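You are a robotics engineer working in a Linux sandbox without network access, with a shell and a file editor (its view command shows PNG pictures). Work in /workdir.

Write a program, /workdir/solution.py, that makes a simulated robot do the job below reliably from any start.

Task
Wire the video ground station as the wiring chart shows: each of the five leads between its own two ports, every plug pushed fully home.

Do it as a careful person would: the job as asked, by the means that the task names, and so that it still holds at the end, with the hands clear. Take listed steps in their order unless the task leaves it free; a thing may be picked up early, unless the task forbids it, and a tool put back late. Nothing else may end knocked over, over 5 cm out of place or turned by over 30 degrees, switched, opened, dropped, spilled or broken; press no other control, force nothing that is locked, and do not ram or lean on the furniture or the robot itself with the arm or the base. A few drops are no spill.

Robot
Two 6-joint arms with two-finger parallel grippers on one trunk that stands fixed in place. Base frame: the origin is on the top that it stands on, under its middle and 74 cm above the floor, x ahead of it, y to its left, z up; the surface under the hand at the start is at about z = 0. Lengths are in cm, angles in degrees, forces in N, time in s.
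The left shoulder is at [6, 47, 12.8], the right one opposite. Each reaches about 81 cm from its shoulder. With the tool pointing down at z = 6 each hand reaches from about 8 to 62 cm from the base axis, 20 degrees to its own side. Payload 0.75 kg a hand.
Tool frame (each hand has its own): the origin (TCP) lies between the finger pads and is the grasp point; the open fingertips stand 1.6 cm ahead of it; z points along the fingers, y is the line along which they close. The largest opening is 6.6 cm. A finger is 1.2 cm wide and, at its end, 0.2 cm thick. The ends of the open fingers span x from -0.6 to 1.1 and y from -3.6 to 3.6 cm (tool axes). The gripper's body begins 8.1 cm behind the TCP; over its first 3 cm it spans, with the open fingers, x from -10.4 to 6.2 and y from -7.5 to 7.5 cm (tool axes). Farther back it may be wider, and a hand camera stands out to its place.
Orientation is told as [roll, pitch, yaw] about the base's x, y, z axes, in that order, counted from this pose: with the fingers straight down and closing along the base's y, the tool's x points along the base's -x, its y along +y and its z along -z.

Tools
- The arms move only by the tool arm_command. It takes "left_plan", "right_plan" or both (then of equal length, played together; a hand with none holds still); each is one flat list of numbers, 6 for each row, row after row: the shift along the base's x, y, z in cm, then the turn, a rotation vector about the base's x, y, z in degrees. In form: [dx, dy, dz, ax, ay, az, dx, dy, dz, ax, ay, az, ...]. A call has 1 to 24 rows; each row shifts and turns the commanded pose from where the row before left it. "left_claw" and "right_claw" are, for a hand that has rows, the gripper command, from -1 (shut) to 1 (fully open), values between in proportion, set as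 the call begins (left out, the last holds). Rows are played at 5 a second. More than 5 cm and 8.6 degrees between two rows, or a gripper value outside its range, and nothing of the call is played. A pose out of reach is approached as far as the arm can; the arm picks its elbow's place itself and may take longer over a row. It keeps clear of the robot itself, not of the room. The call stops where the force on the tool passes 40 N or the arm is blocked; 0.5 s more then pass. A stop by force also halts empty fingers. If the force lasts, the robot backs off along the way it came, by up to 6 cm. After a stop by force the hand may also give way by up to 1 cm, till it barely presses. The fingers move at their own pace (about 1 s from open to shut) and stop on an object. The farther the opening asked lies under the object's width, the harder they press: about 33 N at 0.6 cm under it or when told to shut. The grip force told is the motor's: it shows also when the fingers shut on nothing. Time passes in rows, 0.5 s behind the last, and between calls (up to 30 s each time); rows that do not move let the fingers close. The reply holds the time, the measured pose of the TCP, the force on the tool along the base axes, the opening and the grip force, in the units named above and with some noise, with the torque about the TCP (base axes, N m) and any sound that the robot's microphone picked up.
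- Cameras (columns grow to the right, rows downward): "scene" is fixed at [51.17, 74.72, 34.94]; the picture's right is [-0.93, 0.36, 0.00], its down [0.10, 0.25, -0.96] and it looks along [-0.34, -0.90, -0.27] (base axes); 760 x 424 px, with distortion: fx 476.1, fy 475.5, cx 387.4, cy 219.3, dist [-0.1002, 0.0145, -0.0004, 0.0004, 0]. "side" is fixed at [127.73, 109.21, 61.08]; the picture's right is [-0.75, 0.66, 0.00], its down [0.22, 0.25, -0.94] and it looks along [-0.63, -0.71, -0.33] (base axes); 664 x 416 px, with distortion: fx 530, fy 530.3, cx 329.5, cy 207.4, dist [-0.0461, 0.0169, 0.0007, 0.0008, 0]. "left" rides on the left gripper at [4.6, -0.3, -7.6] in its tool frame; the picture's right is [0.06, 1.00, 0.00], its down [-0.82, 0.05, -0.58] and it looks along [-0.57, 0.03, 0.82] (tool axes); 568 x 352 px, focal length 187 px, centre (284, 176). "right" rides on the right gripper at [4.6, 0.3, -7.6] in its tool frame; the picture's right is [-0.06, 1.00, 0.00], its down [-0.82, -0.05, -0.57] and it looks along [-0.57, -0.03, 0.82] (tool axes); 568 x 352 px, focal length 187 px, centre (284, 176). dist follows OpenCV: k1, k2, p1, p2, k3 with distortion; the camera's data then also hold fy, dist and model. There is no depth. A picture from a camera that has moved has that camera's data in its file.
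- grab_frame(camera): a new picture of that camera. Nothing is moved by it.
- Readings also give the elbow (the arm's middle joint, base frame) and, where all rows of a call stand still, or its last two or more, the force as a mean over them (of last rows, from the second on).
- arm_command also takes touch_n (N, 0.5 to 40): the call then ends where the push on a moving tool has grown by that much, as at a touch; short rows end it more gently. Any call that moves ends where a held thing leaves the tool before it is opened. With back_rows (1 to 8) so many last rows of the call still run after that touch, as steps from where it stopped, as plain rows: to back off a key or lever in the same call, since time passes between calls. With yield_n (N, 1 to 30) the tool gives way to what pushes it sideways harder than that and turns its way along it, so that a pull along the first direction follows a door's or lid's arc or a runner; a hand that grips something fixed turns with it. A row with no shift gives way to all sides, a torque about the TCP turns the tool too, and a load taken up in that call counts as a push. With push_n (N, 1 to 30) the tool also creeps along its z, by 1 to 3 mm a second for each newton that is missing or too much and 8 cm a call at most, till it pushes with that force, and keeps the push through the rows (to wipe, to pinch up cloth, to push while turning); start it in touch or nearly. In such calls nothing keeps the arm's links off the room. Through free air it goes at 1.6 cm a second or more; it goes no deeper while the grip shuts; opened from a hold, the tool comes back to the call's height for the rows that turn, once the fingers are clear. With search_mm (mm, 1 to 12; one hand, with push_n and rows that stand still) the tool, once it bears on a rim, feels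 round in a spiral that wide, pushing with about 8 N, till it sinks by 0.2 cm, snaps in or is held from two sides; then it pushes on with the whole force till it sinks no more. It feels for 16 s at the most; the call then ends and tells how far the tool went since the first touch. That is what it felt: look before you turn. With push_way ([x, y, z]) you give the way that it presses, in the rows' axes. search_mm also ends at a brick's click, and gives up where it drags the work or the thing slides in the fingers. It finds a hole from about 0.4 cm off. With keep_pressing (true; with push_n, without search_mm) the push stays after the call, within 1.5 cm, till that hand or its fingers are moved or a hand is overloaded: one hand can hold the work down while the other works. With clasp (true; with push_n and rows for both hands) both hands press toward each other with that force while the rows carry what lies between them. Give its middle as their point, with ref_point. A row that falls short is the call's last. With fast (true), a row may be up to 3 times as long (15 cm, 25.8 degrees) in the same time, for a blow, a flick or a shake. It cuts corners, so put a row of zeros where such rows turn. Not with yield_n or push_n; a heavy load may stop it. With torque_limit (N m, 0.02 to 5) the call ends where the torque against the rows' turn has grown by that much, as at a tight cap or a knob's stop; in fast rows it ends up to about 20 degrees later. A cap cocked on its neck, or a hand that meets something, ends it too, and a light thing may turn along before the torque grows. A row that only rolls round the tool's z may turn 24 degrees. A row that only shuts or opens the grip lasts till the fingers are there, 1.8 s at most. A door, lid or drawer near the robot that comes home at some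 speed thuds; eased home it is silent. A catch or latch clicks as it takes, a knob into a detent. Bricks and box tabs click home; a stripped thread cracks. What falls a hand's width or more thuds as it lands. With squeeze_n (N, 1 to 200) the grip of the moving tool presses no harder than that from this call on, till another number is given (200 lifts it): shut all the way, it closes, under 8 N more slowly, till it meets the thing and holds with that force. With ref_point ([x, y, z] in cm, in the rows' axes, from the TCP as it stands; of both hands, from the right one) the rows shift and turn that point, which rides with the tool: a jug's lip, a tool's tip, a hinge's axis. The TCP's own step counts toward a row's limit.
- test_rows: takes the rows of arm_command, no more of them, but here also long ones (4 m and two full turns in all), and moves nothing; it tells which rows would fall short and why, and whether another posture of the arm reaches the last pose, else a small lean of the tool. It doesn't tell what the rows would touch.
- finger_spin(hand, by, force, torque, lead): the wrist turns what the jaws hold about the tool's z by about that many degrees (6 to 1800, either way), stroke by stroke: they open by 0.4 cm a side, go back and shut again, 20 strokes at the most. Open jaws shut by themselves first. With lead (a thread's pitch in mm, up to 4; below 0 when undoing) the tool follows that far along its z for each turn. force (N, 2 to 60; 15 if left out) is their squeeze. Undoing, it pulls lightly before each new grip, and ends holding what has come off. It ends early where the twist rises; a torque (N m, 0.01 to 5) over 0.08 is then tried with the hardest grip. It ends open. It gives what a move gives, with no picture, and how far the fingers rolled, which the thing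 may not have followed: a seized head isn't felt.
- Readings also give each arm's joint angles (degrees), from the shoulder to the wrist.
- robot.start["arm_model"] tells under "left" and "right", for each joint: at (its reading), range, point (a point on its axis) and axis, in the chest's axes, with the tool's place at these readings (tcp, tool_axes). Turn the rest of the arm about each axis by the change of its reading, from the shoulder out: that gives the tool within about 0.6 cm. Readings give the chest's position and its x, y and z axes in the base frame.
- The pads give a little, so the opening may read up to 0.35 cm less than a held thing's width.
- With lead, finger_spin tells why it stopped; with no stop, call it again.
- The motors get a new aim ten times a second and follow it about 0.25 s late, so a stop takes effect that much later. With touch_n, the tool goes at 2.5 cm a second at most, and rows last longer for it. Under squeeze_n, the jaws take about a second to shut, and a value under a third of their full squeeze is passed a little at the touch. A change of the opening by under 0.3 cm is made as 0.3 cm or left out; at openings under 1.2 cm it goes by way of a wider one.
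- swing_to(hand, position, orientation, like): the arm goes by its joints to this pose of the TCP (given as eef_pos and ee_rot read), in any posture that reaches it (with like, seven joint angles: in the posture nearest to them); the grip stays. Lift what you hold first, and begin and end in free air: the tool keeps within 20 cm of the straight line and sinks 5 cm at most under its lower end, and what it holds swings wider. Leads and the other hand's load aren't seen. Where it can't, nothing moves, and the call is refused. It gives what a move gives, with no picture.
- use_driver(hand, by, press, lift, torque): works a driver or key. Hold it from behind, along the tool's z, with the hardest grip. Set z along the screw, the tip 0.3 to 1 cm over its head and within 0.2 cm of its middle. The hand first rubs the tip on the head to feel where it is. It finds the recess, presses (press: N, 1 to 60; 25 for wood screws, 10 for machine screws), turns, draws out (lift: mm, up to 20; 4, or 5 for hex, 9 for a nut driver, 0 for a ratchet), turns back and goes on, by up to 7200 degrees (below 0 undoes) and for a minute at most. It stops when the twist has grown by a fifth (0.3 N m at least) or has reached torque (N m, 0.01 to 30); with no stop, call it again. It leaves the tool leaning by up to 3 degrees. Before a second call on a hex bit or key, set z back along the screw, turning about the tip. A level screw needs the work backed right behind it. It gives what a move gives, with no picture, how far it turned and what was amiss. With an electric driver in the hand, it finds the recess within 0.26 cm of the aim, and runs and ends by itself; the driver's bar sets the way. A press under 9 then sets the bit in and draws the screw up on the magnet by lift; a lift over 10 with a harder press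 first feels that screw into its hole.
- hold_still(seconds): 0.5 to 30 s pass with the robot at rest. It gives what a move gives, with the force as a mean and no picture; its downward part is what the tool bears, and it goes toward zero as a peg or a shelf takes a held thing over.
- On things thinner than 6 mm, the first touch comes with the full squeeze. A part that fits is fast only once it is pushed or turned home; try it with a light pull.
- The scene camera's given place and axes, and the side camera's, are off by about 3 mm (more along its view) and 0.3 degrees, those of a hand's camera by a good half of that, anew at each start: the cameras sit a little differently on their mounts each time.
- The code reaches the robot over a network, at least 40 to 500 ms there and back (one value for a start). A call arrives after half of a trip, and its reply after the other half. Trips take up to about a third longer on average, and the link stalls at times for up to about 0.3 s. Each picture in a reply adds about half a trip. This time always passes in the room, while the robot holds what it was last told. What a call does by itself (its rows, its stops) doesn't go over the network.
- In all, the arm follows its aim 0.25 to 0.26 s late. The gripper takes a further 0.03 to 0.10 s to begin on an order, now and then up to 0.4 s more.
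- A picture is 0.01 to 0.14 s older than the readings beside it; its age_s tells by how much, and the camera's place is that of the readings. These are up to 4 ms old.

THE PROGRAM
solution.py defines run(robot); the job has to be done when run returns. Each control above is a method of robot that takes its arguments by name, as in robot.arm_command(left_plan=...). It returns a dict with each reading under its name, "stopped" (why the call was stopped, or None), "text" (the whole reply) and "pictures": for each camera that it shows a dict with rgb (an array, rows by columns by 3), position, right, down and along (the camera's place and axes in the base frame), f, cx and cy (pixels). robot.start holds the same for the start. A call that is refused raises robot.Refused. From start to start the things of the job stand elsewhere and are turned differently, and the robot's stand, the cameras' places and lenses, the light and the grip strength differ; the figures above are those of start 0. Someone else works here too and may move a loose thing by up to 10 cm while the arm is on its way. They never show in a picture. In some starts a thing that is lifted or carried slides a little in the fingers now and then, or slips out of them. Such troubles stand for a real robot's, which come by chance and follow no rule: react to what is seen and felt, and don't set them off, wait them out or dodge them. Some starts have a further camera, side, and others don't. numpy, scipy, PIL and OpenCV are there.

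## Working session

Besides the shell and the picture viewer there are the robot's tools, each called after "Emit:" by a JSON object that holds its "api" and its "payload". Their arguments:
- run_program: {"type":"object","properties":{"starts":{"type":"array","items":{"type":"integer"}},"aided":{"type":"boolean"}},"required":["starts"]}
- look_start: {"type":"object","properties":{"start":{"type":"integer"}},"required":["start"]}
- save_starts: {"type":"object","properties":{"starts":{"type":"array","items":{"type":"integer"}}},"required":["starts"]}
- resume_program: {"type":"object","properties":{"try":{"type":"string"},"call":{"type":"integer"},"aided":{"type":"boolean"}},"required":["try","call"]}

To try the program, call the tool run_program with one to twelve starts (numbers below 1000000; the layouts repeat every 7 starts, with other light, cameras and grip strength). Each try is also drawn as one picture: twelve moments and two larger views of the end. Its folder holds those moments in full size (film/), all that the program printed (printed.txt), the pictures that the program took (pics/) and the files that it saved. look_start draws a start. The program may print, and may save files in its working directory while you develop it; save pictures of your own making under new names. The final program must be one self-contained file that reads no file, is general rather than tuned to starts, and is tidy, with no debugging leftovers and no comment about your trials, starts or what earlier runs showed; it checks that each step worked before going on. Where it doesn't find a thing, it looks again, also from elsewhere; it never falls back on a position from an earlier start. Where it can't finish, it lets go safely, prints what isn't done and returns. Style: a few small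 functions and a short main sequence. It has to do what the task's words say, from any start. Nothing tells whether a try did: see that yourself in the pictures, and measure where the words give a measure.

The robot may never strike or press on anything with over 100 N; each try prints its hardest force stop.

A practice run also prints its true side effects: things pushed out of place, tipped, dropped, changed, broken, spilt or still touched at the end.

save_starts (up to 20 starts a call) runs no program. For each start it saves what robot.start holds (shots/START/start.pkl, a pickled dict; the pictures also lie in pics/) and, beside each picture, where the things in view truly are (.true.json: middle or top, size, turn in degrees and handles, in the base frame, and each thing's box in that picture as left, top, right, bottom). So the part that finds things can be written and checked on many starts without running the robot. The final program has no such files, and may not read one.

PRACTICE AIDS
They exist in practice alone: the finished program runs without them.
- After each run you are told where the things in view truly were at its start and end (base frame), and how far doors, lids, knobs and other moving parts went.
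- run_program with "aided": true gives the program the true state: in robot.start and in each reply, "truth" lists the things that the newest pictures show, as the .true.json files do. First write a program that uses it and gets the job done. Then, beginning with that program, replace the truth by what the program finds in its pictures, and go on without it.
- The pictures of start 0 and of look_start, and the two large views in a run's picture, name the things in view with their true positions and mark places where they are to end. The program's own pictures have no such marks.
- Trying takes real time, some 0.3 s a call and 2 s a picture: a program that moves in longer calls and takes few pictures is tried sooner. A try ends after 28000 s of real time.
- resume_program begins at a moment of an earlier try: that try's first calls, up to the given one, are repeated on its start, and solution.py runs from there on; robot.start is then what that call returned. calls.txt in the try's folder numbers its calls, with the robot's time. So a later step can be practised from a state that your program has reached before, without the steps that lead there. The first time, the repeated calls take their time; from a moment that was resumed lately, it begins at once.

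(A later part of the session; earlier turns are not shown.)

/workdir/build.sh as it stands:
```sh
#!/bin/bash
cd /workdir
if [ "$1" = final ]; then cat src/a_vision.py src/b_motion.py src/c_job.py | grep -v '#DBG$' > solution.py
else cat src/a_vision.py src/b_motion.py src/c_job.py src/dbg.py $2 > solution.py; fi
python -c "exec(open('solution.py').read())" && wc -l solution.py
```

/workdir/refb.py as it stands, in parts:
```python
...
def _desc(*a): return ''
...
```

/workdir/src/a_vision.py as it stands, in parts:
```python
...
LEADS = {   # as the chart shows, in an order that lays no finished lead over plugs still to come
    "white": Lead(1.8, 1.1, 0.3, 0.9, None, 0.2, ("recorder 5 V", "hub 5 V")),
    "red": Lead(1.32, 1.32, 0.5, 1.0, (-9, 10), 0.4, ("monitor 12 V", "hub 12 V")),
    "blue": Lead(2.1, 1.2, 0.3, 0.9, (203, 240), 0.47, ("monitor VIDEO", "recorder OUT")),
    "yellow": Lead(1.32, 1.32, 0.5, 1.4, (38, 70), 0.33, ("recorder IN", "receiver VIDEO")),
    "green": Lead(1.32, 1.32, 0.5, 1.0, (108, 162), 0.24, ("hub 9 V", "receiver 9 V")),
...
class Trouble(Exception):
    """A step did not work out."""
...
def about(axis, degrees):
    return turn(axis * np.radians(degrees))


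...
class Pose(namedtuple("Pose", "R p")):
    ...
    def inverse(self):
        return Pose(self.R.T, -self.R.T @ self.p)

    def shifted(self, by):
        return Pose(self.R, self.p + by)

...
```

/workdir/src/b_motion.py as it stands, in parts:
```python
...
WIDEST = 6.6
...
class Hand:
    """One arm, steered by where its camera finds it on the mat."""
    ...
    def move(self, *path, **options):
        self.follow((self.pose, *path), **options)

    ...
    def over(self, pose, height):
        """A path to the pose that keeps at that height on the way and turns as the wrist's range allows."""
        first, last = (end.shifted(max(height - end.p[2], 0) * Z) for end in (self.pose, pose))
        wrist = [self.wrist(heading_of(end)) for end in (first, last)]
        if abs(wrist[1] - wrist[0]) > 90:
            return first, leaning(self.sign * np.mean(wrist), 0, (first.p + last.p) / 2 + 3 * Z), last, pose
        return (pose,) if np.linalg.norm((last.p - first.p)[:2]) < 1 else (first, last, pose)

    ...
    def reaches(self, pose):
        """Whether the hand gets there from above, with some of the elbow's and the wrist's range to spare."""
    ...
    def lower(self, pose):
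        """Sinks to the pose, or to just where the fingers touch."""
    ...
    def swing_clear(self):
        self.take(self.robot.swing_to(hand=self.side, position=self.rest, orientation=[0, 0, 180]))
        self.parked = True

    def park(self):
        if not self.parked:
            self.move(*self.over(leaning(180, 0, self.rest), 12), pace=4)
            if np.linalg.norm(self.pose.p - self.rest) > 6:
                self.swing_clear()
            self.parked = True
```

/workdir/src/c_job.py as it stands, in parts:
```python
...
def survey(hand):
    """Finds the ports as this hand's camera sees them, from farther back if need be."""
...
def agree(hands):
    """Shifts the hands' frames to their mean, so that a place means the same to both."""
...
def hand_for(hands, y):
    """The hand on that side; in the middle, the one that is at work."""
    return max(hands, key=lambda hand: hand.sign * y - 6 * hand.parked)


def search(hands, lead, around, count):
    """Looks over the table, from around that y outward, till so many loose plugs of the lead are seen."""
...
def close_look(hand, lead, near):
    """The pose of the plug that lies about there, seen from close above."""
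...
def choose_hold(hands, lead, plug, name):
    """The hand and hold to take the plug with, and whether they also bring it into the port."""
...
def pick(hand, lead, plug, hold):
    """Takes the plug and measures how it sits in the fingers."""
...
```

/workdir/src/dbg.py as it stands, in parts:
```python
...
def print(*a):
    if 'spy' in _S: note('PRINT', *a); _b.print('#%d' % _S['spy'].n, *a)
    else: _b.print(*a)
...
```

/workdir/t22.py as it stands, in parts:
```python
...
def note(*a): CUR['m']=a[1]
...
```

Emit:
{"api": "run_program", "payload": {"starts": [101,102,103,104,105,106,107,5001,5002,5003,5004,5005]}}

```text
start 101: the program ran to its end; ended at 638 s after 473 calls; force stops 0; side effects: none; picture: runs/026_start101/film.png
truly, at the start (base frame, cm): blue lead middle [27.0, -32.2, 0.3]; blue plug middle [16.2, -34.5, 0.6], turned 86.0 degrees; blue plug middle [16.6, -28.3, 0.6], turned 86.0 degrees; red lead middle [28.6, -11.8, 0.3]; red plug middle [19.6, -17.4, 0.6], turned 114.0 degrees; red plug middle [17.1, -11.8, 0.6], turned 114.0 degrees; white lead middle [33.9, -3.2, 0.2]; white plug middle [23.4, -7.1, 0.5], turned 94.0 degrees; white plug middle [23.0, -0.9, 0.5], turned 94.0 degrees; yellow lead middle [31.4, 8.1, 0.3]; yellow plug middle [20.1, 7.8, 0.6], turned 76.0 degrees; yellow plug middle [21.6, 13.8, 0.6], turned 76.0 degrees; green lead middle [31.3, 25.9, 0.3]; green plug middle [22.8, 18.6, 0.6], turned 114.0 degrees; green plug middle [20.2, 24.3, 0.6], turned 114.0 degrees
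truly, at the end (base frame, cm): blue lead middle [24.4, -17.9, 1.9]; blue plug middle [14.0, -23.9, 3.7], turned 90.0 degrees; blue plug middle [14.0, -12.1, 3.6], turned 90.0 degrees; red lead middle [23.6, -9.6, 1.9]; red plug middle [13.9, -18.9, 3.6], turned 90.0 degrees; red plug middle [13.9, 1.2, 3.6], turned 90.0 degrees; white lead middle [24.3, -1.3, 1.6]; white plug middle [14.0, -7.7, 3.6], turned 90.0 degrees; white plug middle [14.0, 5.4, 3.6], turned 90.0 degrees; yellow lead middle [23.9, 5.3, 1.9]; yellow plug middle [13.7, -3.6, 3.6], turned 90.0 degrees; yellow plug middle [13.7, 14.5, 3.6], turned 90.0 degrees; green lead middle [24.3, 16.1, 1.7]; green plug middle [13.9, 9.6, 3.6], turned 90.0 degrees; green plug middle [13.9, 22.9, 3.6], turned 90.0 degrees
green lead, receiver 9 V: the plug has shifted in the fingers
All five leads are wired.

start 102: the program ran to its end; ended at 658 s after 513 calls; force stops 0; side effects: none; picture: runs/026_start102/film.png
truly, at the start (base frame, cm): blue lead middle [28.8, -26.5, 0.3]; blue plug middle [17.7, -27.3, 0.6], turned 78.0 degrees; blue plug middle [18.9, -21.3, 0.6], turned 78.0 degrees; red lead middle [35.3, -11.0, 0.3]; red plug middle [26.9, -18.3, 0.6], turned 114.0 degrees; red plug middle [24.3, -12.6, 0.6], turned 114.0 degrees; white lead middle [31.7, 2.5, 0.2]; white plug middle [24.1, -5.6, 0.5], turned 121.0 degrees; white plug middle [21.0, -0.3, 0.5], turned 121.0 degrees; yellow lead middle [34.2, 13.9, 0.3]; yellow plug middle [25.2, 6.9, 0.6], turned 112.0 degrees; yellow plug middle [22.9, 12.7, 0.6], turned 112.0 degrees; green lead middle [27.9, 26.7, 0.3]; green plug middle [16.9, 25.3, 0.6], turned 81.0 degrees; green plug middle [17.8, 31.4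, 0.6], turned 81.0 degrees
truly, at the end (base frame, cm): blue lead middle [24.4, -17.9, 1.9]; blue plug middle [14.0, -23.9, 3.7], turned 90.0 degrees; blue plug middle [14.0, -12.1, 3.6], turned 90.0 degrees; red lead middle [23.7, -8.9, 1.9]; red plug middle [13.9, -18.9, 3.6], turned 90.0 degrees; red plug middle [13.9, 1.2, 3.6], turned 89.0 degrees; white lead middle [24.3, -1.0, 1.7]; white plug middle [14.0, -7.7, 3.6], turned 90.0 degrees; white plug middle [14.0, 5.4, 3.6], turned 90.0 degrees; yellow lead middle [23.9, 5.3, 1.9]; yellow plug middle [13.7, -3.6, 3.6], turned 90.0 degrees; yellow plug middle [13.7, 14.5, 3.6], turned 90.0 degrees; green lead middle [24.3, 16.2, 1.8]; green plug middle [13.9, 9.6, 3.6], turned 90.0 degrees; green plug middle [13.9, 22.9, 3.6], turned 91.0 degrees
red lead, monitor 12 V: the plug needs another hold
All five leads are wired.

start 103: the program ran to its end; ended at 886 s after 537 calls; force stops 0; side effects: none; picture: runs/026_start103/film.png
truly, at the start (base frame, cm): blue lead middle [36.5, -25.1, 0.2]; blue plug middle [25.8, -28.2, 0.6], turned 90.0 degrees; blue plug middle [25.8, -22.0, 0.6], turned 90.0 degrees; red lead middle [34.7, -11.9, 0.4]; red plug middle [25.0, -17.6, 0.6], turned 108.0 degrees; red plug middle [23.7, -12.0, 0.7], turned 104.0 degrees; white lead middle [27.9, -4.7, 0.2]; white plug middle [17.0, -2.8, 0.5], turned 63.0 degrees; white plug middle [19.6, 2.9, 0.5], turned 63.0 degrees; yellow lead middle [34.3, 13.8, 0.3]; yellow plug middle [23.8, 9.4, 0.6], turned 96.0 degrees; yellow plug middle [23.1, 15.6, 0.6], turned 96.0 degrees; green lead middle [29.4, 29.6, 0.3]; green plug middle [19.0, 25.6, 0.6], turned 94.0 degrees; green plug middle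 [18.5, 31.8, 0.6], turned 94.0 degrees
truly, at the end (base frame, cm): blue lead middle [24.4, -17.8, 1.8]; blue plug middle [14.0, -23.9, 3.6], turned 90.0 degrees; blue plug middle [14.0, -12.1, 3.6], turned 90.0 degrees; red lead middle [23.7, -8.9, 1.9]; red plug middle [14.0, -18.9, 3.6], turned 90.0 degrees; red plug middle [13.9, 1.2, 3.6], turned 89.0 degrees; white lead middle [24.3, -1.2, 1.7]; white plug middle [14.0, -7.7, 3.6], turned 90.0 degrees; white plug middle [14.0, 5.4, 3.6], turned 89.0 degrees; yellow lead middle [23.9, 5.2, 1.9]; yellow plug middle [13.7, -3.6, 3.6], turned 90.0 degrees; yellow plug middle [13.7, 14.5, 3.6], turned 90.0 degrees; green lead middle [24.3, 16.1, 1.8]; green plug middle [13.9, 9.6, 3.6], turned 90.0 degrees; green plug middle [13.9, 22.9, 3.6], turned 90.0 degrees
red lead, monitor 12 V: the plug needs another hold
blue lead, monitor VIDEO: the plug needs another hold
All five leads are wired.

start 104: the program ran to its end; ended at 613 s after 484 calls; force stops 0; side effects: none; picture: runs/026_start104/film.png
truly, at the start (base frame, cm): blue lead middle [30.1, -25.7, 0.3]; blue plug middle [19.8, -29.7, 0.6], turned 96.0 degrees; blue plug middle [19.1, -23.5, 0.6], turned 93.0 degrees; red lead middle [28.1, -16.5, 0.3]; red plug middle [17.2, -19.2, 0.6], turned 87.0 degrees; red plug middle [17.7, -13.1, 0.6], turned 87.0 degrees; white lead middle [28.0, 0.0, 0.3]; white plug middle [16.9, -3.1, 0.5], turned 91.0 degrees; white plug middle [17.8, 3.2, 0.5], turned 91.0 degrees; yellow lead middle [31.3, 8.8, 0.4]; yellow plug middle [20.1, 10.2, 0.6], turned 66.0 degrees; yellow plug middle [22.3, 15.9, 0.6], turned 67.0 degrees; green lead middle [33.2, 22.6, 0.3]; green plug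 middle [22.2, 21.3, 0.6], turned 80.0 degrees; green plug middle [23.2, 27.4, 0.6], turned 80.0 degrees
truly, at the end (base frame, cm): blue lead middle [24.4, -18.0, 1.9]; blue plug middle [14.0, -23.9, 3.6], turned 90.0 degrees; blue plug middle [14.0, -12.1, 3.6], turned 90.0 degrees; red lead middle [23.6, -9.2, 1.7]; red plug middle [13.9, -18.9, 3.6], turned 90.0 degrees; red plug middle [13.9, 1.2, 3.6], turned 90.0 degrees; white lead middle [22.5, -4.0, 2.1]; white plug middle [14.0, -7.7, 3.6], turned 90.0 degrees; white plug middle [14.0, 5.4, 3.6], turned 90.0 degrees; yellow lead middle [23.7, 4.3, 2.1]; yellow plug middle [13.7, -3.6, 3.6], turned 90.0 degrees; yellow plug middle [13.7, 14.5, 3.6], turned 90.0 degrees; green lead middle [24.3, 16.1, 1.8]; green plug middle [13.9, 9.6, 3.6], turned 90.0 degrees; green plug middle [13.9, 22.9, 3.6], turned 90.0 degrees
red lead, monitor 12 V: the plug needs another hold
All five leads are wired.

start 105: the program ran to its end; ended at 711 s after 515 calls; force stops 0; side effects: none; picture: runs/026_start105/film.png
truly, at the start (base frame, cm): blue lead middle [30.3, -34.7, 0.3]; blue plug middle [19.2, -34.2, 0.6], turned 71.0 degrees; blue plug middle [21.2, -28.3, 0.6], turned 71.0 degrees; red lead middle [41.6, -6.5, -0.1]; red plug middle [30.6, -8.9, 0.7], turned 85.0 degrees; red plug middle [31.5, -0.6, 1.0], turned 74.0 degrees; white lead middle [33.2, -4.2, 0.2]; white plug middle [22.2, -4.8, 0.5], turned 78.0 degrees; white plug middle [23.4, 1.2, 0.5], turned 75.0 degrees; yellow lead middle [31.0, 12.8, 0.3]; yellow plug middle [20.1, 9.4, 0.6], turned 92.0 degrees; yellow plug middle [20.0, 15.6, 0.6], turned 92.0 degrees; green lead middle [38.6, 25.2, 0.2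]; green plug middle [29.5, 18.8, 0.6], turned 109.0 degrees; green plug middle [27.5, 24.7, 0.6], turned 109.0 degrees
truly, at the end (base frame, cm): blue lead middle [24.4, -17.9, 1.8]; blue plug middle [14.0, -23.9, 3.6], turned 90.0 degrees; blue plug middle [14.0, -12.1, 3.6], turned 90.0 degrees; red lead middle [23.7, -8.9, 1.9]; red plug middle [13.9, -18.9, 3.6], turned 90.0 degrees; red plug middle [13.9, 1.2, 3.6], turned 90.0 degrees; white lead middle [24.3, -1.2, 1.7]; white plug middle [14.0, -7.7, 3.6], turned 90.0 degrees; white plug middle [14.0, 5.4, 3.6], turned 90.0 degrees; yellow lead middle [23.9, 5.3, 1.9]; yellow plug middle [13.7, -3.6, 3.6], turned 90.0 degrees; yellow plug middle [13.7, 14.5, 3.6], turned 90.0 degrees; green lead middle [24.3, 16.0, 1.7]; green plug middle [13.9, 9.6, 3.6], turned 90.0 degrees; green plug middle [13.9, 22.9, 3.6], turned 90.0 degrees
red lead, hub 12 V: the fingers did not close on the plug alone
green lead, receiver 9 V: the plug needs another hold
All five leads are wired.

start 106: the program ran to its end; ended at 782 s after 520 calls; force stops 0; side effects: none; picture: runs/026_start106/film.png
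truly, at the start (base frame, cm): blue lead middle [32.2, -22.7, 0.4]; blue plug middle [22.5, -29.2, 0.6], turned 109.0 degrees; blue plug middle [21.8, -22.9, 0.6], turned 111.0 degrees; red lead middle [29.5, -14.7, 0.3]; red plug middle [19.9, -18.0, 0.7], turned 90.0 degrees; red plug middle [17.7, -12.7, 0.6], turned 94.0 degrees; white lead middle [30.7, -2.3, 0.2]; white plug middle [20.8, -7.3, 0.5], turned 100.0 degrees; white plug middle [19.7, -1.2, 0.5], turned 100.0 degrees; yellow lead middle [30.4, 13.5, 0.3]; yellow plug middle [20.5, 8.5, 0.6], turned 106.0 degrees; yellow plug middle [18.8, 14.4, 0.6], turned 106.0 degrees; green lead middle [36.6, 22.4, 0.2]; green plug middle [26.6, 17.4, 0.6], turned 100.0 degrees; green plug middle [25.5, 23.5, 0.6], turned 100.0 degrees
truly, at the end (base frame, cm): blue lead middle [23.9, -16.2, 2.0]; blue plug middle [14.0, -23.9, 3.6], turned 90.0 degrees; blue plug middle [14.0, -12.1, 3.6], turned 90.0 degrees; red lead middle [22.8, -7.6, 1.8]; red plug middle [13.9, -18.8, 3.6], turned 91.0 degrees; red plug middle [13.9, 1.2, 3.6], turned 90.0 degrees; white lead middle [24.3, -1.0, 1.7]; white plug middle [14.0, -7.7, 3.6], turned 90.0 degrees; white plug middle [14.0, 5.4, 3.6], turned 90.0 degrees; yellow lead middle [23.9, 4.8, 2.0]; yellow plug middle [13.7, -3.6, 3.6], turned 90.0 degrees; yellow plug middle [13.7, 14.5, 3.6], turned 90.0 degrees; green lead middle [24.3, 16.1, 1.8]; green plug middle [13.9, 9.6, 3.6], turned 90.0 degrees; green plug middle [13.9, 22.9, 3.6], turned 90.0 degrees
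blue lead, monitor VIDEO: the plug needs another hold
All five leads are wired.

start 107: the program ran to its end; ended at 659 s after 544 calls; force stops 0; side effects: none; picture: runs/026_start107/film.png
truly, at the start (base frame, cm): blue lead middle [34.3, -25.0, 0.4]; blue plug middle [26.4, -31.1, 0.6], turned 107.0 degrees; blue plug middle [22.1, -25.6, 0.6], turned 99.0 degrees; red lead middle [33.8, -21.8, 0.3]; red plug middle [22.9, -19.3, 0.6], turned 61.0 degrees; red plug middle [26.0, -13.9, 0.6], turned 60.0 degrees; white lead middle [31.6, 1.0, 0.2]; white plug middle [21.7, -4.1, 0.5], turned 101.0 degrees; white plug middle [20.5, 2.0, 0.5], turned 101.0 degrees; yellow lead middle [29.2, 14.7, 0.3]; yellow plug middle [19.1, 9.7, 0.6], turned 100.0 degrees; yellow plug middle [18.0, 15.8, 0.6], turned 100.0 degrees; green lead middle [30.0, 33.0, 0.3]; green plug middle [22.1, 25.2, 0.6], turned 118.0 degrees; green plug middle [19.1, 30.7, 0.6], turned 118.0 degrees
truly, at the end (base frame, cm): blue lead middle [24.3, -17.5, 1.8]; blue plug middle [13.9, -23.9, 3.6], turned 90.0 degrees; blue plug middle [14.0, -12.1, 3.6], turned 90.0 degrees; red lead middle [23.7, -8.9, 2.0]; red plug middle [14.0, -18.9, 3.6], turned 91.0 degrees; red plug middle [13.9, 1.2, 3.6], turned 90.0 degrees; white lead middle [24.3, -1.3, 1.7]; white plug middle [14.0, -7.7, 3.6], turned 90.0 degrees; white plug middle [14.0, 5.4, 3.6], turned 90.0 degrees; yellow lead middle [23.9, 5.3, 1.9]; yellow plug middle [13.7, -3.6, 3.6], turned 90.0 degrees; yellow plug middle [13.7, 14.5, 3.6], turned 90.0 degrees; green lead middle [24.3, 16.2, 1.8]; green plug middle [14.0, 9.6, 3.6], turned 91.0 degrees; green plug middle [13.9, 22.9, 3.6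], turned 90.0 degrees
blue lead, recorder OUT: the plug needs another hold
blue lead, monitor VIDEO: the plug needs another hold
All five leads are wired.

start 5001: the program ran to its end; ended at 601 s after 427 calls; force stops 0; side effects: none; picture: runs/026_start5001/film.png
truly, at the start (base frame, cm): blue lead middle [27.0, -32.2, 0.3]; blue plug middle [16.2, -34.5, 0.6], turned 86.0 degrees; blue plug middle [16.6, -28.3, 0.6], turned 86.0 degrees; red lead middle [28.6, -11.8, 0.3]; red plug middle [19.6, -17.4, 0.6], turned 114.0 degrees; red plug middle [17.1, -11.8, 0.6], turned 114.0 degrees; white lead middle [33.9, -3.2, 0.2]; white plug middle [23.4, -7.1, 0.5], turned 94.0 degrees; white plug middle [23.0, -0.9, 0.5], turned 94.0 degrees; yellow lead middle [31.4, 8.1, 0.3]; yellow plug middle [20.1, 7.8, 0.6], turned 76.0 degrees; yellow plug middle [21.6, 13.8, 0.6], turned 76.0 degrees; green lead middle [31.3, 25.9, 0.3]; green plug middle [22.8, 18.6, 0.6], turned 114.0 degrees; green plug middle [20.2, 24.3, 0.6], turned 114.0 degrees
truly, at the end (base frame, cm): blue lead middle [24.4, -17.9, 1.8]; blue plug middle [14.0, -23.9, 3.6], turned 90.0 degrees; blue plug middle [14.0, -12.1, 3.6], turned 90.0 degrees; red lead middle [23.6, -9.6, 1.9]; red plug middle [13.9, -18.9, 3.6], turned 90.0 degrees; red plug middle [13.9, 1.2, 3.6], turned 90.0 degrees; white lead middle [24.3, -1.3, 1.6]; white plug middle [14.0, -7.7, 3.6], turned 90.0 degrees; white plug middle [14.0, 5.4, 3.5], turned 90.0 degrees; yellow lead middle [23.9, 5.3, 1.9]; yellow plug middle [13.7, -3.6, 3.6], turned 90.0 degrees; yellow plug middle [13.7, 14.5, 3.6], turned 90.0 degrees; green lead middle [24.3, 16.2, 1.8]; green plug middle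 [13.9, 9.6, 3.6], turned 90.0 degrees; green plug middle [13.9, 22.9, 3.6], turned 90.0 degrees
All five leads are wired.

start 5002: the program ran to its end; ended at 610 s after 439 calls; force stops 0; side effects: none; picture: runs/026_start5002/film.png
truly, at the start (base frame, cm): blue lead middle [28.8, -26.5, 0.3]; blue plug middle [17.7, -27.3, 0.6], turned 78.0 degrees; blue plug middle [19.0, -21.3, 0.6], turned 78.0 degrees; red lead middle [35.3, -11.0, 0.3]; red plug middle [26.9, -18.3, 0.6], turned 114.0 degrees; red plug middle [24.3, -12.6, 0.6], turned 114.0 degrees; white lead middle [31.7, 2.5, 0.2]; white plug middle [24.1, -5.6, 0.5], turned 121.0 degrees; white plug middle [21.0, -0.3, 0.5], turned 121.0 degrees; yellow lead middle [34.2, 14.0, 0.3]; yellow plug middle [25.2, 7.0, 0.6], turned 112.0 degrees; yellow plug middle [22.9, 12.7, 0.6], turned 112.0 degrees; green lead middle [27.9, 26.7, 0.3]; green plug middle [16.9, 25.3, 0.6], turned 81.0 degrees; green plug middle [17.8, 31.4, 0.6], turned 81.0 degrees
truly, at the end (base frame, cm): blue lead middle [24.4, -17.9, 1.8]; blue plug middle [14.0, -23.9, 3.6], turned 90.0 degrees; blue plug middle [14.0, -12.1, 3.6], turned 90.0 degrees; red lead middle [23.7, -8.9, 1.9]; red plug middle [14.0, -18.9, 3.6], turned 90.0 degrees; red plug middle [13.9, 1.2, 3.6], turned 90.0 degrees; white lead middle [24.3, -1.0, 1.7]; white plug middle [14.0, -7.7, 3.6], turned 91.0 degrees; white plug middle [13.9, 5.4, 3.6], turned 90.0 degrees; yellow lead middle [23.9, 5.3, 1.9]; yellow plug middle [13.7, -3.6, 3.6], turned 90.0 degrees; yellow plug middle [13.7, 14.5, 3.6], turned 90.0 degrees; green lead middle [24.3, 16.1, 1.8]; green plug middle [13.9, 9.6, 3.6], turned 90.0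 degrees; green plug middle [13.9, 22.9, 3.6], turned 90.0 degrees
All five leads are wired.

start 5003: the program ran to its end; ended at 690 s after 534 calls; force stops 0; side effects: none; picture: runs/026_start5003/film.png
truly, at the start (base frame, cm): blue lead middle [36.5, -25.1, 0.2]; blue plug middle [25.8, -28.2, 0.6], turned 90.0 degrees; blue plug middle [25.8, -22.0, 0.6], turned 90.0 degrees; red lead middle [34.7, -11.9, 0.4]; red plug middle [25.0, -17.6, 0.6], turned 108.0 degrees; red plug middle [23.7, -12.0, 0.7], turned 104.0 degrees; white lead middle [27.9, -4.7, 0.2]; white plug middle [17.0, -2.7, 0.5], turned 63.0 degrees; white plug middle [19.6, 2.9, 0.5], turned 63.0 degrees; yellow lead middle [34.3, 13.8, 0.3]; yellow plug middle [23.8, 9.4, 0.6], turned 96.0 degrees; yellow plug middle [23.1, 15.6, 0.6], turned 96.0 degrees; green lead middle [29.4, 29.6, 0.3]; green plug middle [19.0, 25.6, 0.6], turned 95.0 degrees; green plug middle [18.5, 31.8, 0.6], turned 95.0 degrees
truly, at the end (base frame, cm): blue lead middle [24.4, -17.8, 1.8]; blue plug middle [14.0, -23.9, 3.6], turned 90.0 degrees; blue plug middle [14.0, -12.1, 3.6], turned 90.0 degrees; red lead middle [23.7, -8.8, 1.9]; red plug middle [13.9, -18.9, 3.6], turned 90.0 degrees; red plug middle [13.9, 1.2, 3.6], turned 90.0 degrees; white lead middle [24.3, -1.3, 1.7]; white plug middle [14.0, -7.7, 3.6], turned 90.0 degrees; white plug middle [14.0, 5.4, 3.6], turned 90.0 degrees; yellow lead middle [23.9, 5.3, 1.9]; yellow plug middle [13.7, -3.6, 3.6], turned 90.0 degrees; yellow plug middle [13.7, 14.5, 3.6], turned 90.0 degrees; green lead middle [24.3, 16.1, 1.8]; green plug middle [13.9, 9.6, 3.6], turned 89.0 degrees; green plug middle [13.9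, 22.9, 3.6], turned 90.0 degrees
red lead, monitor 12 V: the plug needs another hold
blue lead, monitor VIDEO: the plug needs another hold
All five leads are wired.

start 5004: the program ran to its end; ended at 779 s after 502 calls; force stops 0; side effects: none; picture: runs/026_start5004/film.png
truly, at the start (base frame, cm): blue lead middle [30.1, -25.7, 0.3]; blue plug middle [19.8, -29.7, 0.6], turned 96.0 degrees; blue plug middle [19.1, -23.5, 0.6], turned 93.0 degrees; red lead middle [28.1, -16.5, 0.3]; red plug middle [17.2, -19.3, 0.6], turned 87.0 degrees; red plug middle [17.6, -13.1, 0.6], turned 87.0 degrees; white lead middle [28.0, 0.0, 0.3]; white plug middle [16.9, -3.1, 0.5], turned 91.0 degrees; white plug middle [17.8, 3.2, 0.5], turned 91.0 degrees; yellow lead middle [31.3, 8.8, 0.4]; yellow plug middle [20.1, 10.2, 0.6], turned 66.0 degrees; yellow plug middle [22.3, 15.9, 0.6], turned 67.0 degrees; green lead middle [33.3, 22.6, 0.3]; green plug middle [22.2, 21.3, 0.6], turned 80.0 degrees; green plug middle [23.2, 27.4, 0.6], turned 80.0 degrees
truly, at the end (base frame, cm): blue lead middle [24.4, -18.1, 1.8]; blue plug middle [14.0, -23.9, 3.6], turned 90.0 degrees; blue plug middle [14.0, -12.1, 3.6], turned 90.0 degrees; red lead middle [23.6, -9.1, 1.7]; red plug middle [13.9, -18.9, 3.6], turned 90.0 degrees; red plug middle [13.9, 1.2, 3.6], turned 90.0 degrees; white lead middle [22.5, -3.8, 2.2]; white plug middle [14.0, -7.7, 3.6], turned 90.0 degrees; white plug middle [14.0, 5.4, 3.6], turned 90.0 degrees; yellow lead middle [23.8, 4.4, 2.0]; yellow plug middle [13.7, -3.6, 3.6], turned 90.0 degrees; yellow plug middle [13.7, 14.5, 3.6], turned 90.0 degrees; green lead middle [24.3, 16.1, 1.8]; green plug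 middle [13.9, 9.6, 3.6], turned 90.0 degrees; green plug middle [13.9, 22.9, 3.6], turned 90.0 degrees
red lead, monitor 12 V: the plug needs another hold
All five leads are wired.

start 5005: the program ran to its end; ended at 916 s after 555 calls; force stops 0; side effects: none; picture: runs/026_start5005/film.png
truly, at the start (base frame, cm): blue lead middle [30.3, -34.7, 0.3]; blue plug middle [19.2, -34.2, 0.6], turned 71.0 degrees; blue plug middle [21.2, -28.3, 0.6], turned 71.0 degrees; red lead middle [41.6, -6.5, -0.1]; red plug middle [30.6, -8.9, 0.7], turned 85.0 degrees; red plug middle [31.5, -0.6, 1.0], turned 74.0 degrees; white lead middle [33.2, -4.2, 0.2]; white plug middle [22.2, -4.8, 0.5], turned 78.0 degrees; white plug middle [23.4, 1.2, 0.5], turned 75.0 degrees; yellow lead middle [31.0, 12.8, 0.3]; yellow plug middle [20.1, 9.4, 0.6], turned 92.0 degrees; yellow plug middle [20.0, 15.6, 0.6], turned 92.0 degrees; green lead middle [38.6, 25.2, 0.2]; green plug middle [29.5, 18.8, 0.6], turned 109.0 degrees; green plug middle [27.5, 24.7, 0.6], turned 109.0 degrees
truly, at the end (base frame, cm): blue lead middle [24.4, -17.9, 1.9]; blue plug middle [14.0, -23.9, 3.6], turned 90.0 degrees; blue plug middle [14.0, -12.1, 3.6], turned 90.0 degrees; red lead middle [23.7, -8.9, 1.9]; red plug middle [13.9, -18.9, 3.6], turned 90.0 degrees; red plug middle [13.9, 1.2, 3.6], turned 90.0 degrees; white lead middle [24.3, -1.1, 1.7]; white plug middle [14.0, -7.7, 3.6], turned 90.0 degrees; white plug middle [14.0, 5.4, 3.6], turned 90.0 degrees; yellow lead middle [23.9, 5.3, 1.9]; yellow plug middle [13.7, -3.6, 3.6], turned 90.0 degrees; yellow plug middle [13.7, 14.5, 3.6], turned 90.0 degrees; green lead middle [24.3, 16.1,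 1.7]; green plug middle [13.9, 9.6, 3.6], turned 90.0 degrees; green plug middle [13.9, 22.9, 3.6], turned 90.0 degrees
red lead, hub 12 V: the fingers did not close on the plug alone
green lead, receiver 9 V: the plug needs another hold
All five leads are wired.
```

View /workdir/runs/026_start101/film.png

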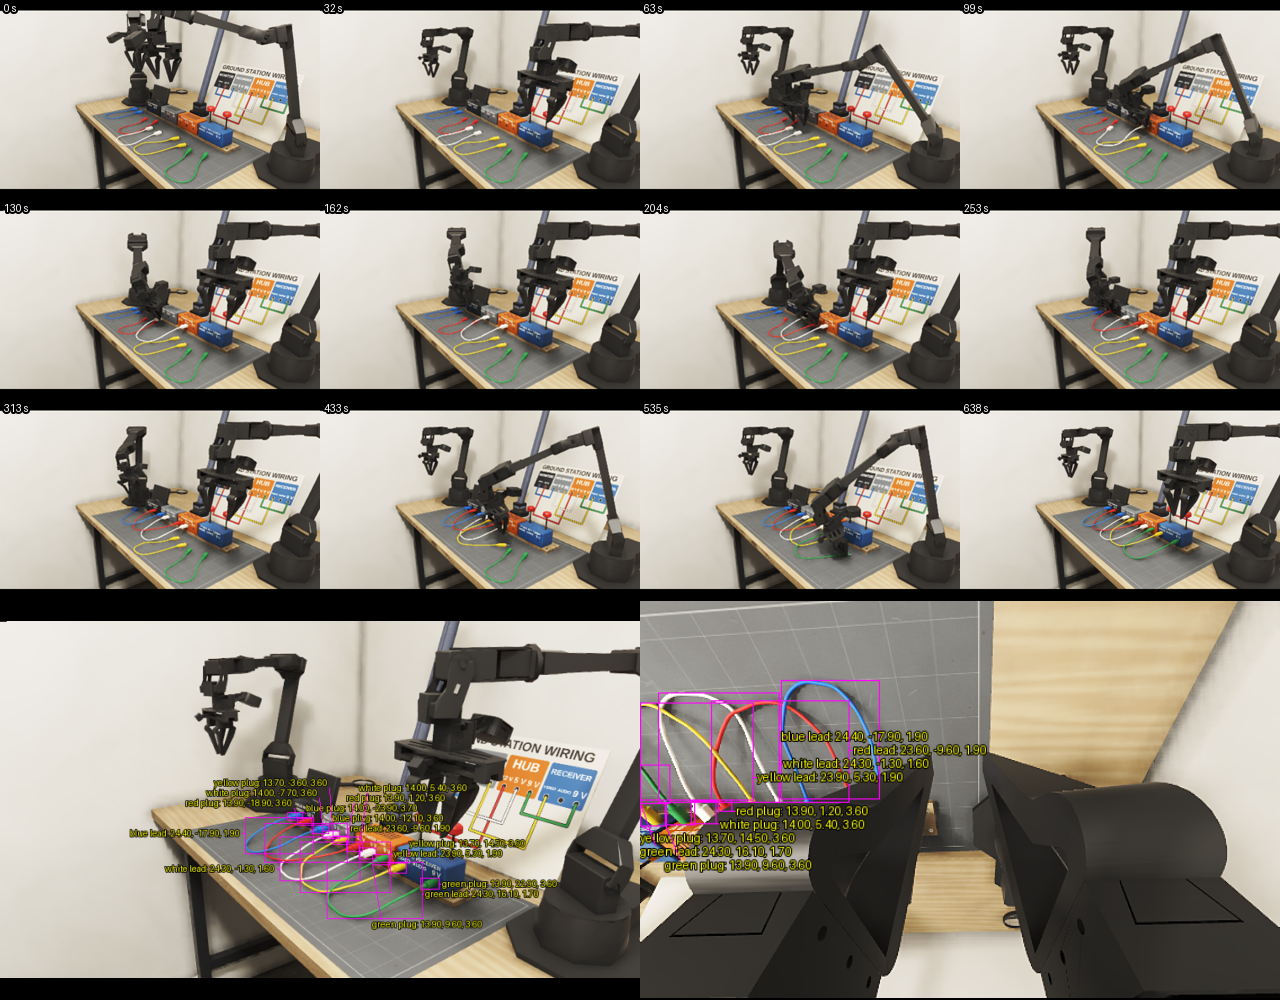

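```bash
cd /workdir && cat > src/x3.py <<'E'

# practice only: shuffle the leads with the robot, then do the job
_CAP = 1500
_job = _run
def _run(robot):
    rng = np.random.default_rng(int(robot.start["pictures"]["left"]["rgb"].astype(np.int64).sum()))
    hands = left, right = Hand(robot, "left"), Hand(robot, "right")
    left.partner, right.partner = right, left
    for hand in hands: hand.swing_clear()
    for hand in hands: survey(hand)
    agree(hands)
    lanes = dict(blue=-27, red=-14, white=-1, yellow=12, green=25)
    for colour in rng.permutation(list(LEADS))[:4]:
        lead = LEADS[colour]
        plugs = sorted(search(hands, lead, lanes[colour], 2), key=lambda p: p.p[1])
        centre = Pose(about(Z, 180 + rng.uniform(-35, 35)), np.array([rng.uniform(18, 29), lanes[colour] + rng.uniform(-7, 7), lead.height / 2]))
        targets = [centre @ Pose(np.eye(3), np.array([0, s * 3.1, 0])) for s in (1, -1)]
        pairs = list(zip(plugs, targets))
        if len(plugs) == 2 and centre.p[1] > np.mean([p.p[1] for p in plugs]): pairs.reverse()
        for plug, target in pairs:
            note("SHUFFLE", colour, _desc(plug), _desc(target))
            hand = None
            try:
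                plug = close_look(hand_for(hands, plug.p[1] + target.p[1]), lead, plug)
                name = min(hands[0].ports, key=lambda n: abs(hands[0].ports[n].p[1] - target.p[1]))
                hand, hold, _ = choose_hold(hands, lead, plug, name)
                grip = pick(hand, lead, plug, hold)
                for k in range(5):
                    pose = target @ grip.plug.inverse()
                    if hand.reaches(pose): break
                    target = Pose(about(Z, -10 * -hand.sign) @ target.R, target.p + [-0.5, 0.5 * hand.sign, 0])
                else:
                    raise Trouble("cannot lay it there")
                hand.move(*hand.over(pose.shifted(2.5 * Z), 7), pace=1.5)
                hand.lower(pose)
            except Trouble as trouble:
                note("shuffle trouble", trouble)
            if hand:
                hand.grip(lead.width + 1.1)
                hand.move(hand.pose.shifted(-4.5 * hand.pose.R[:, 2]), pace=1)
    for hand in hands: hand.grip(WIDEST); hand.park()
    robot.grab_frame(camera="scene")
    print("shuffled")
    _job(robot)
E
./build.sh dev src/x3.py
```

```text
1032 solution.py
```

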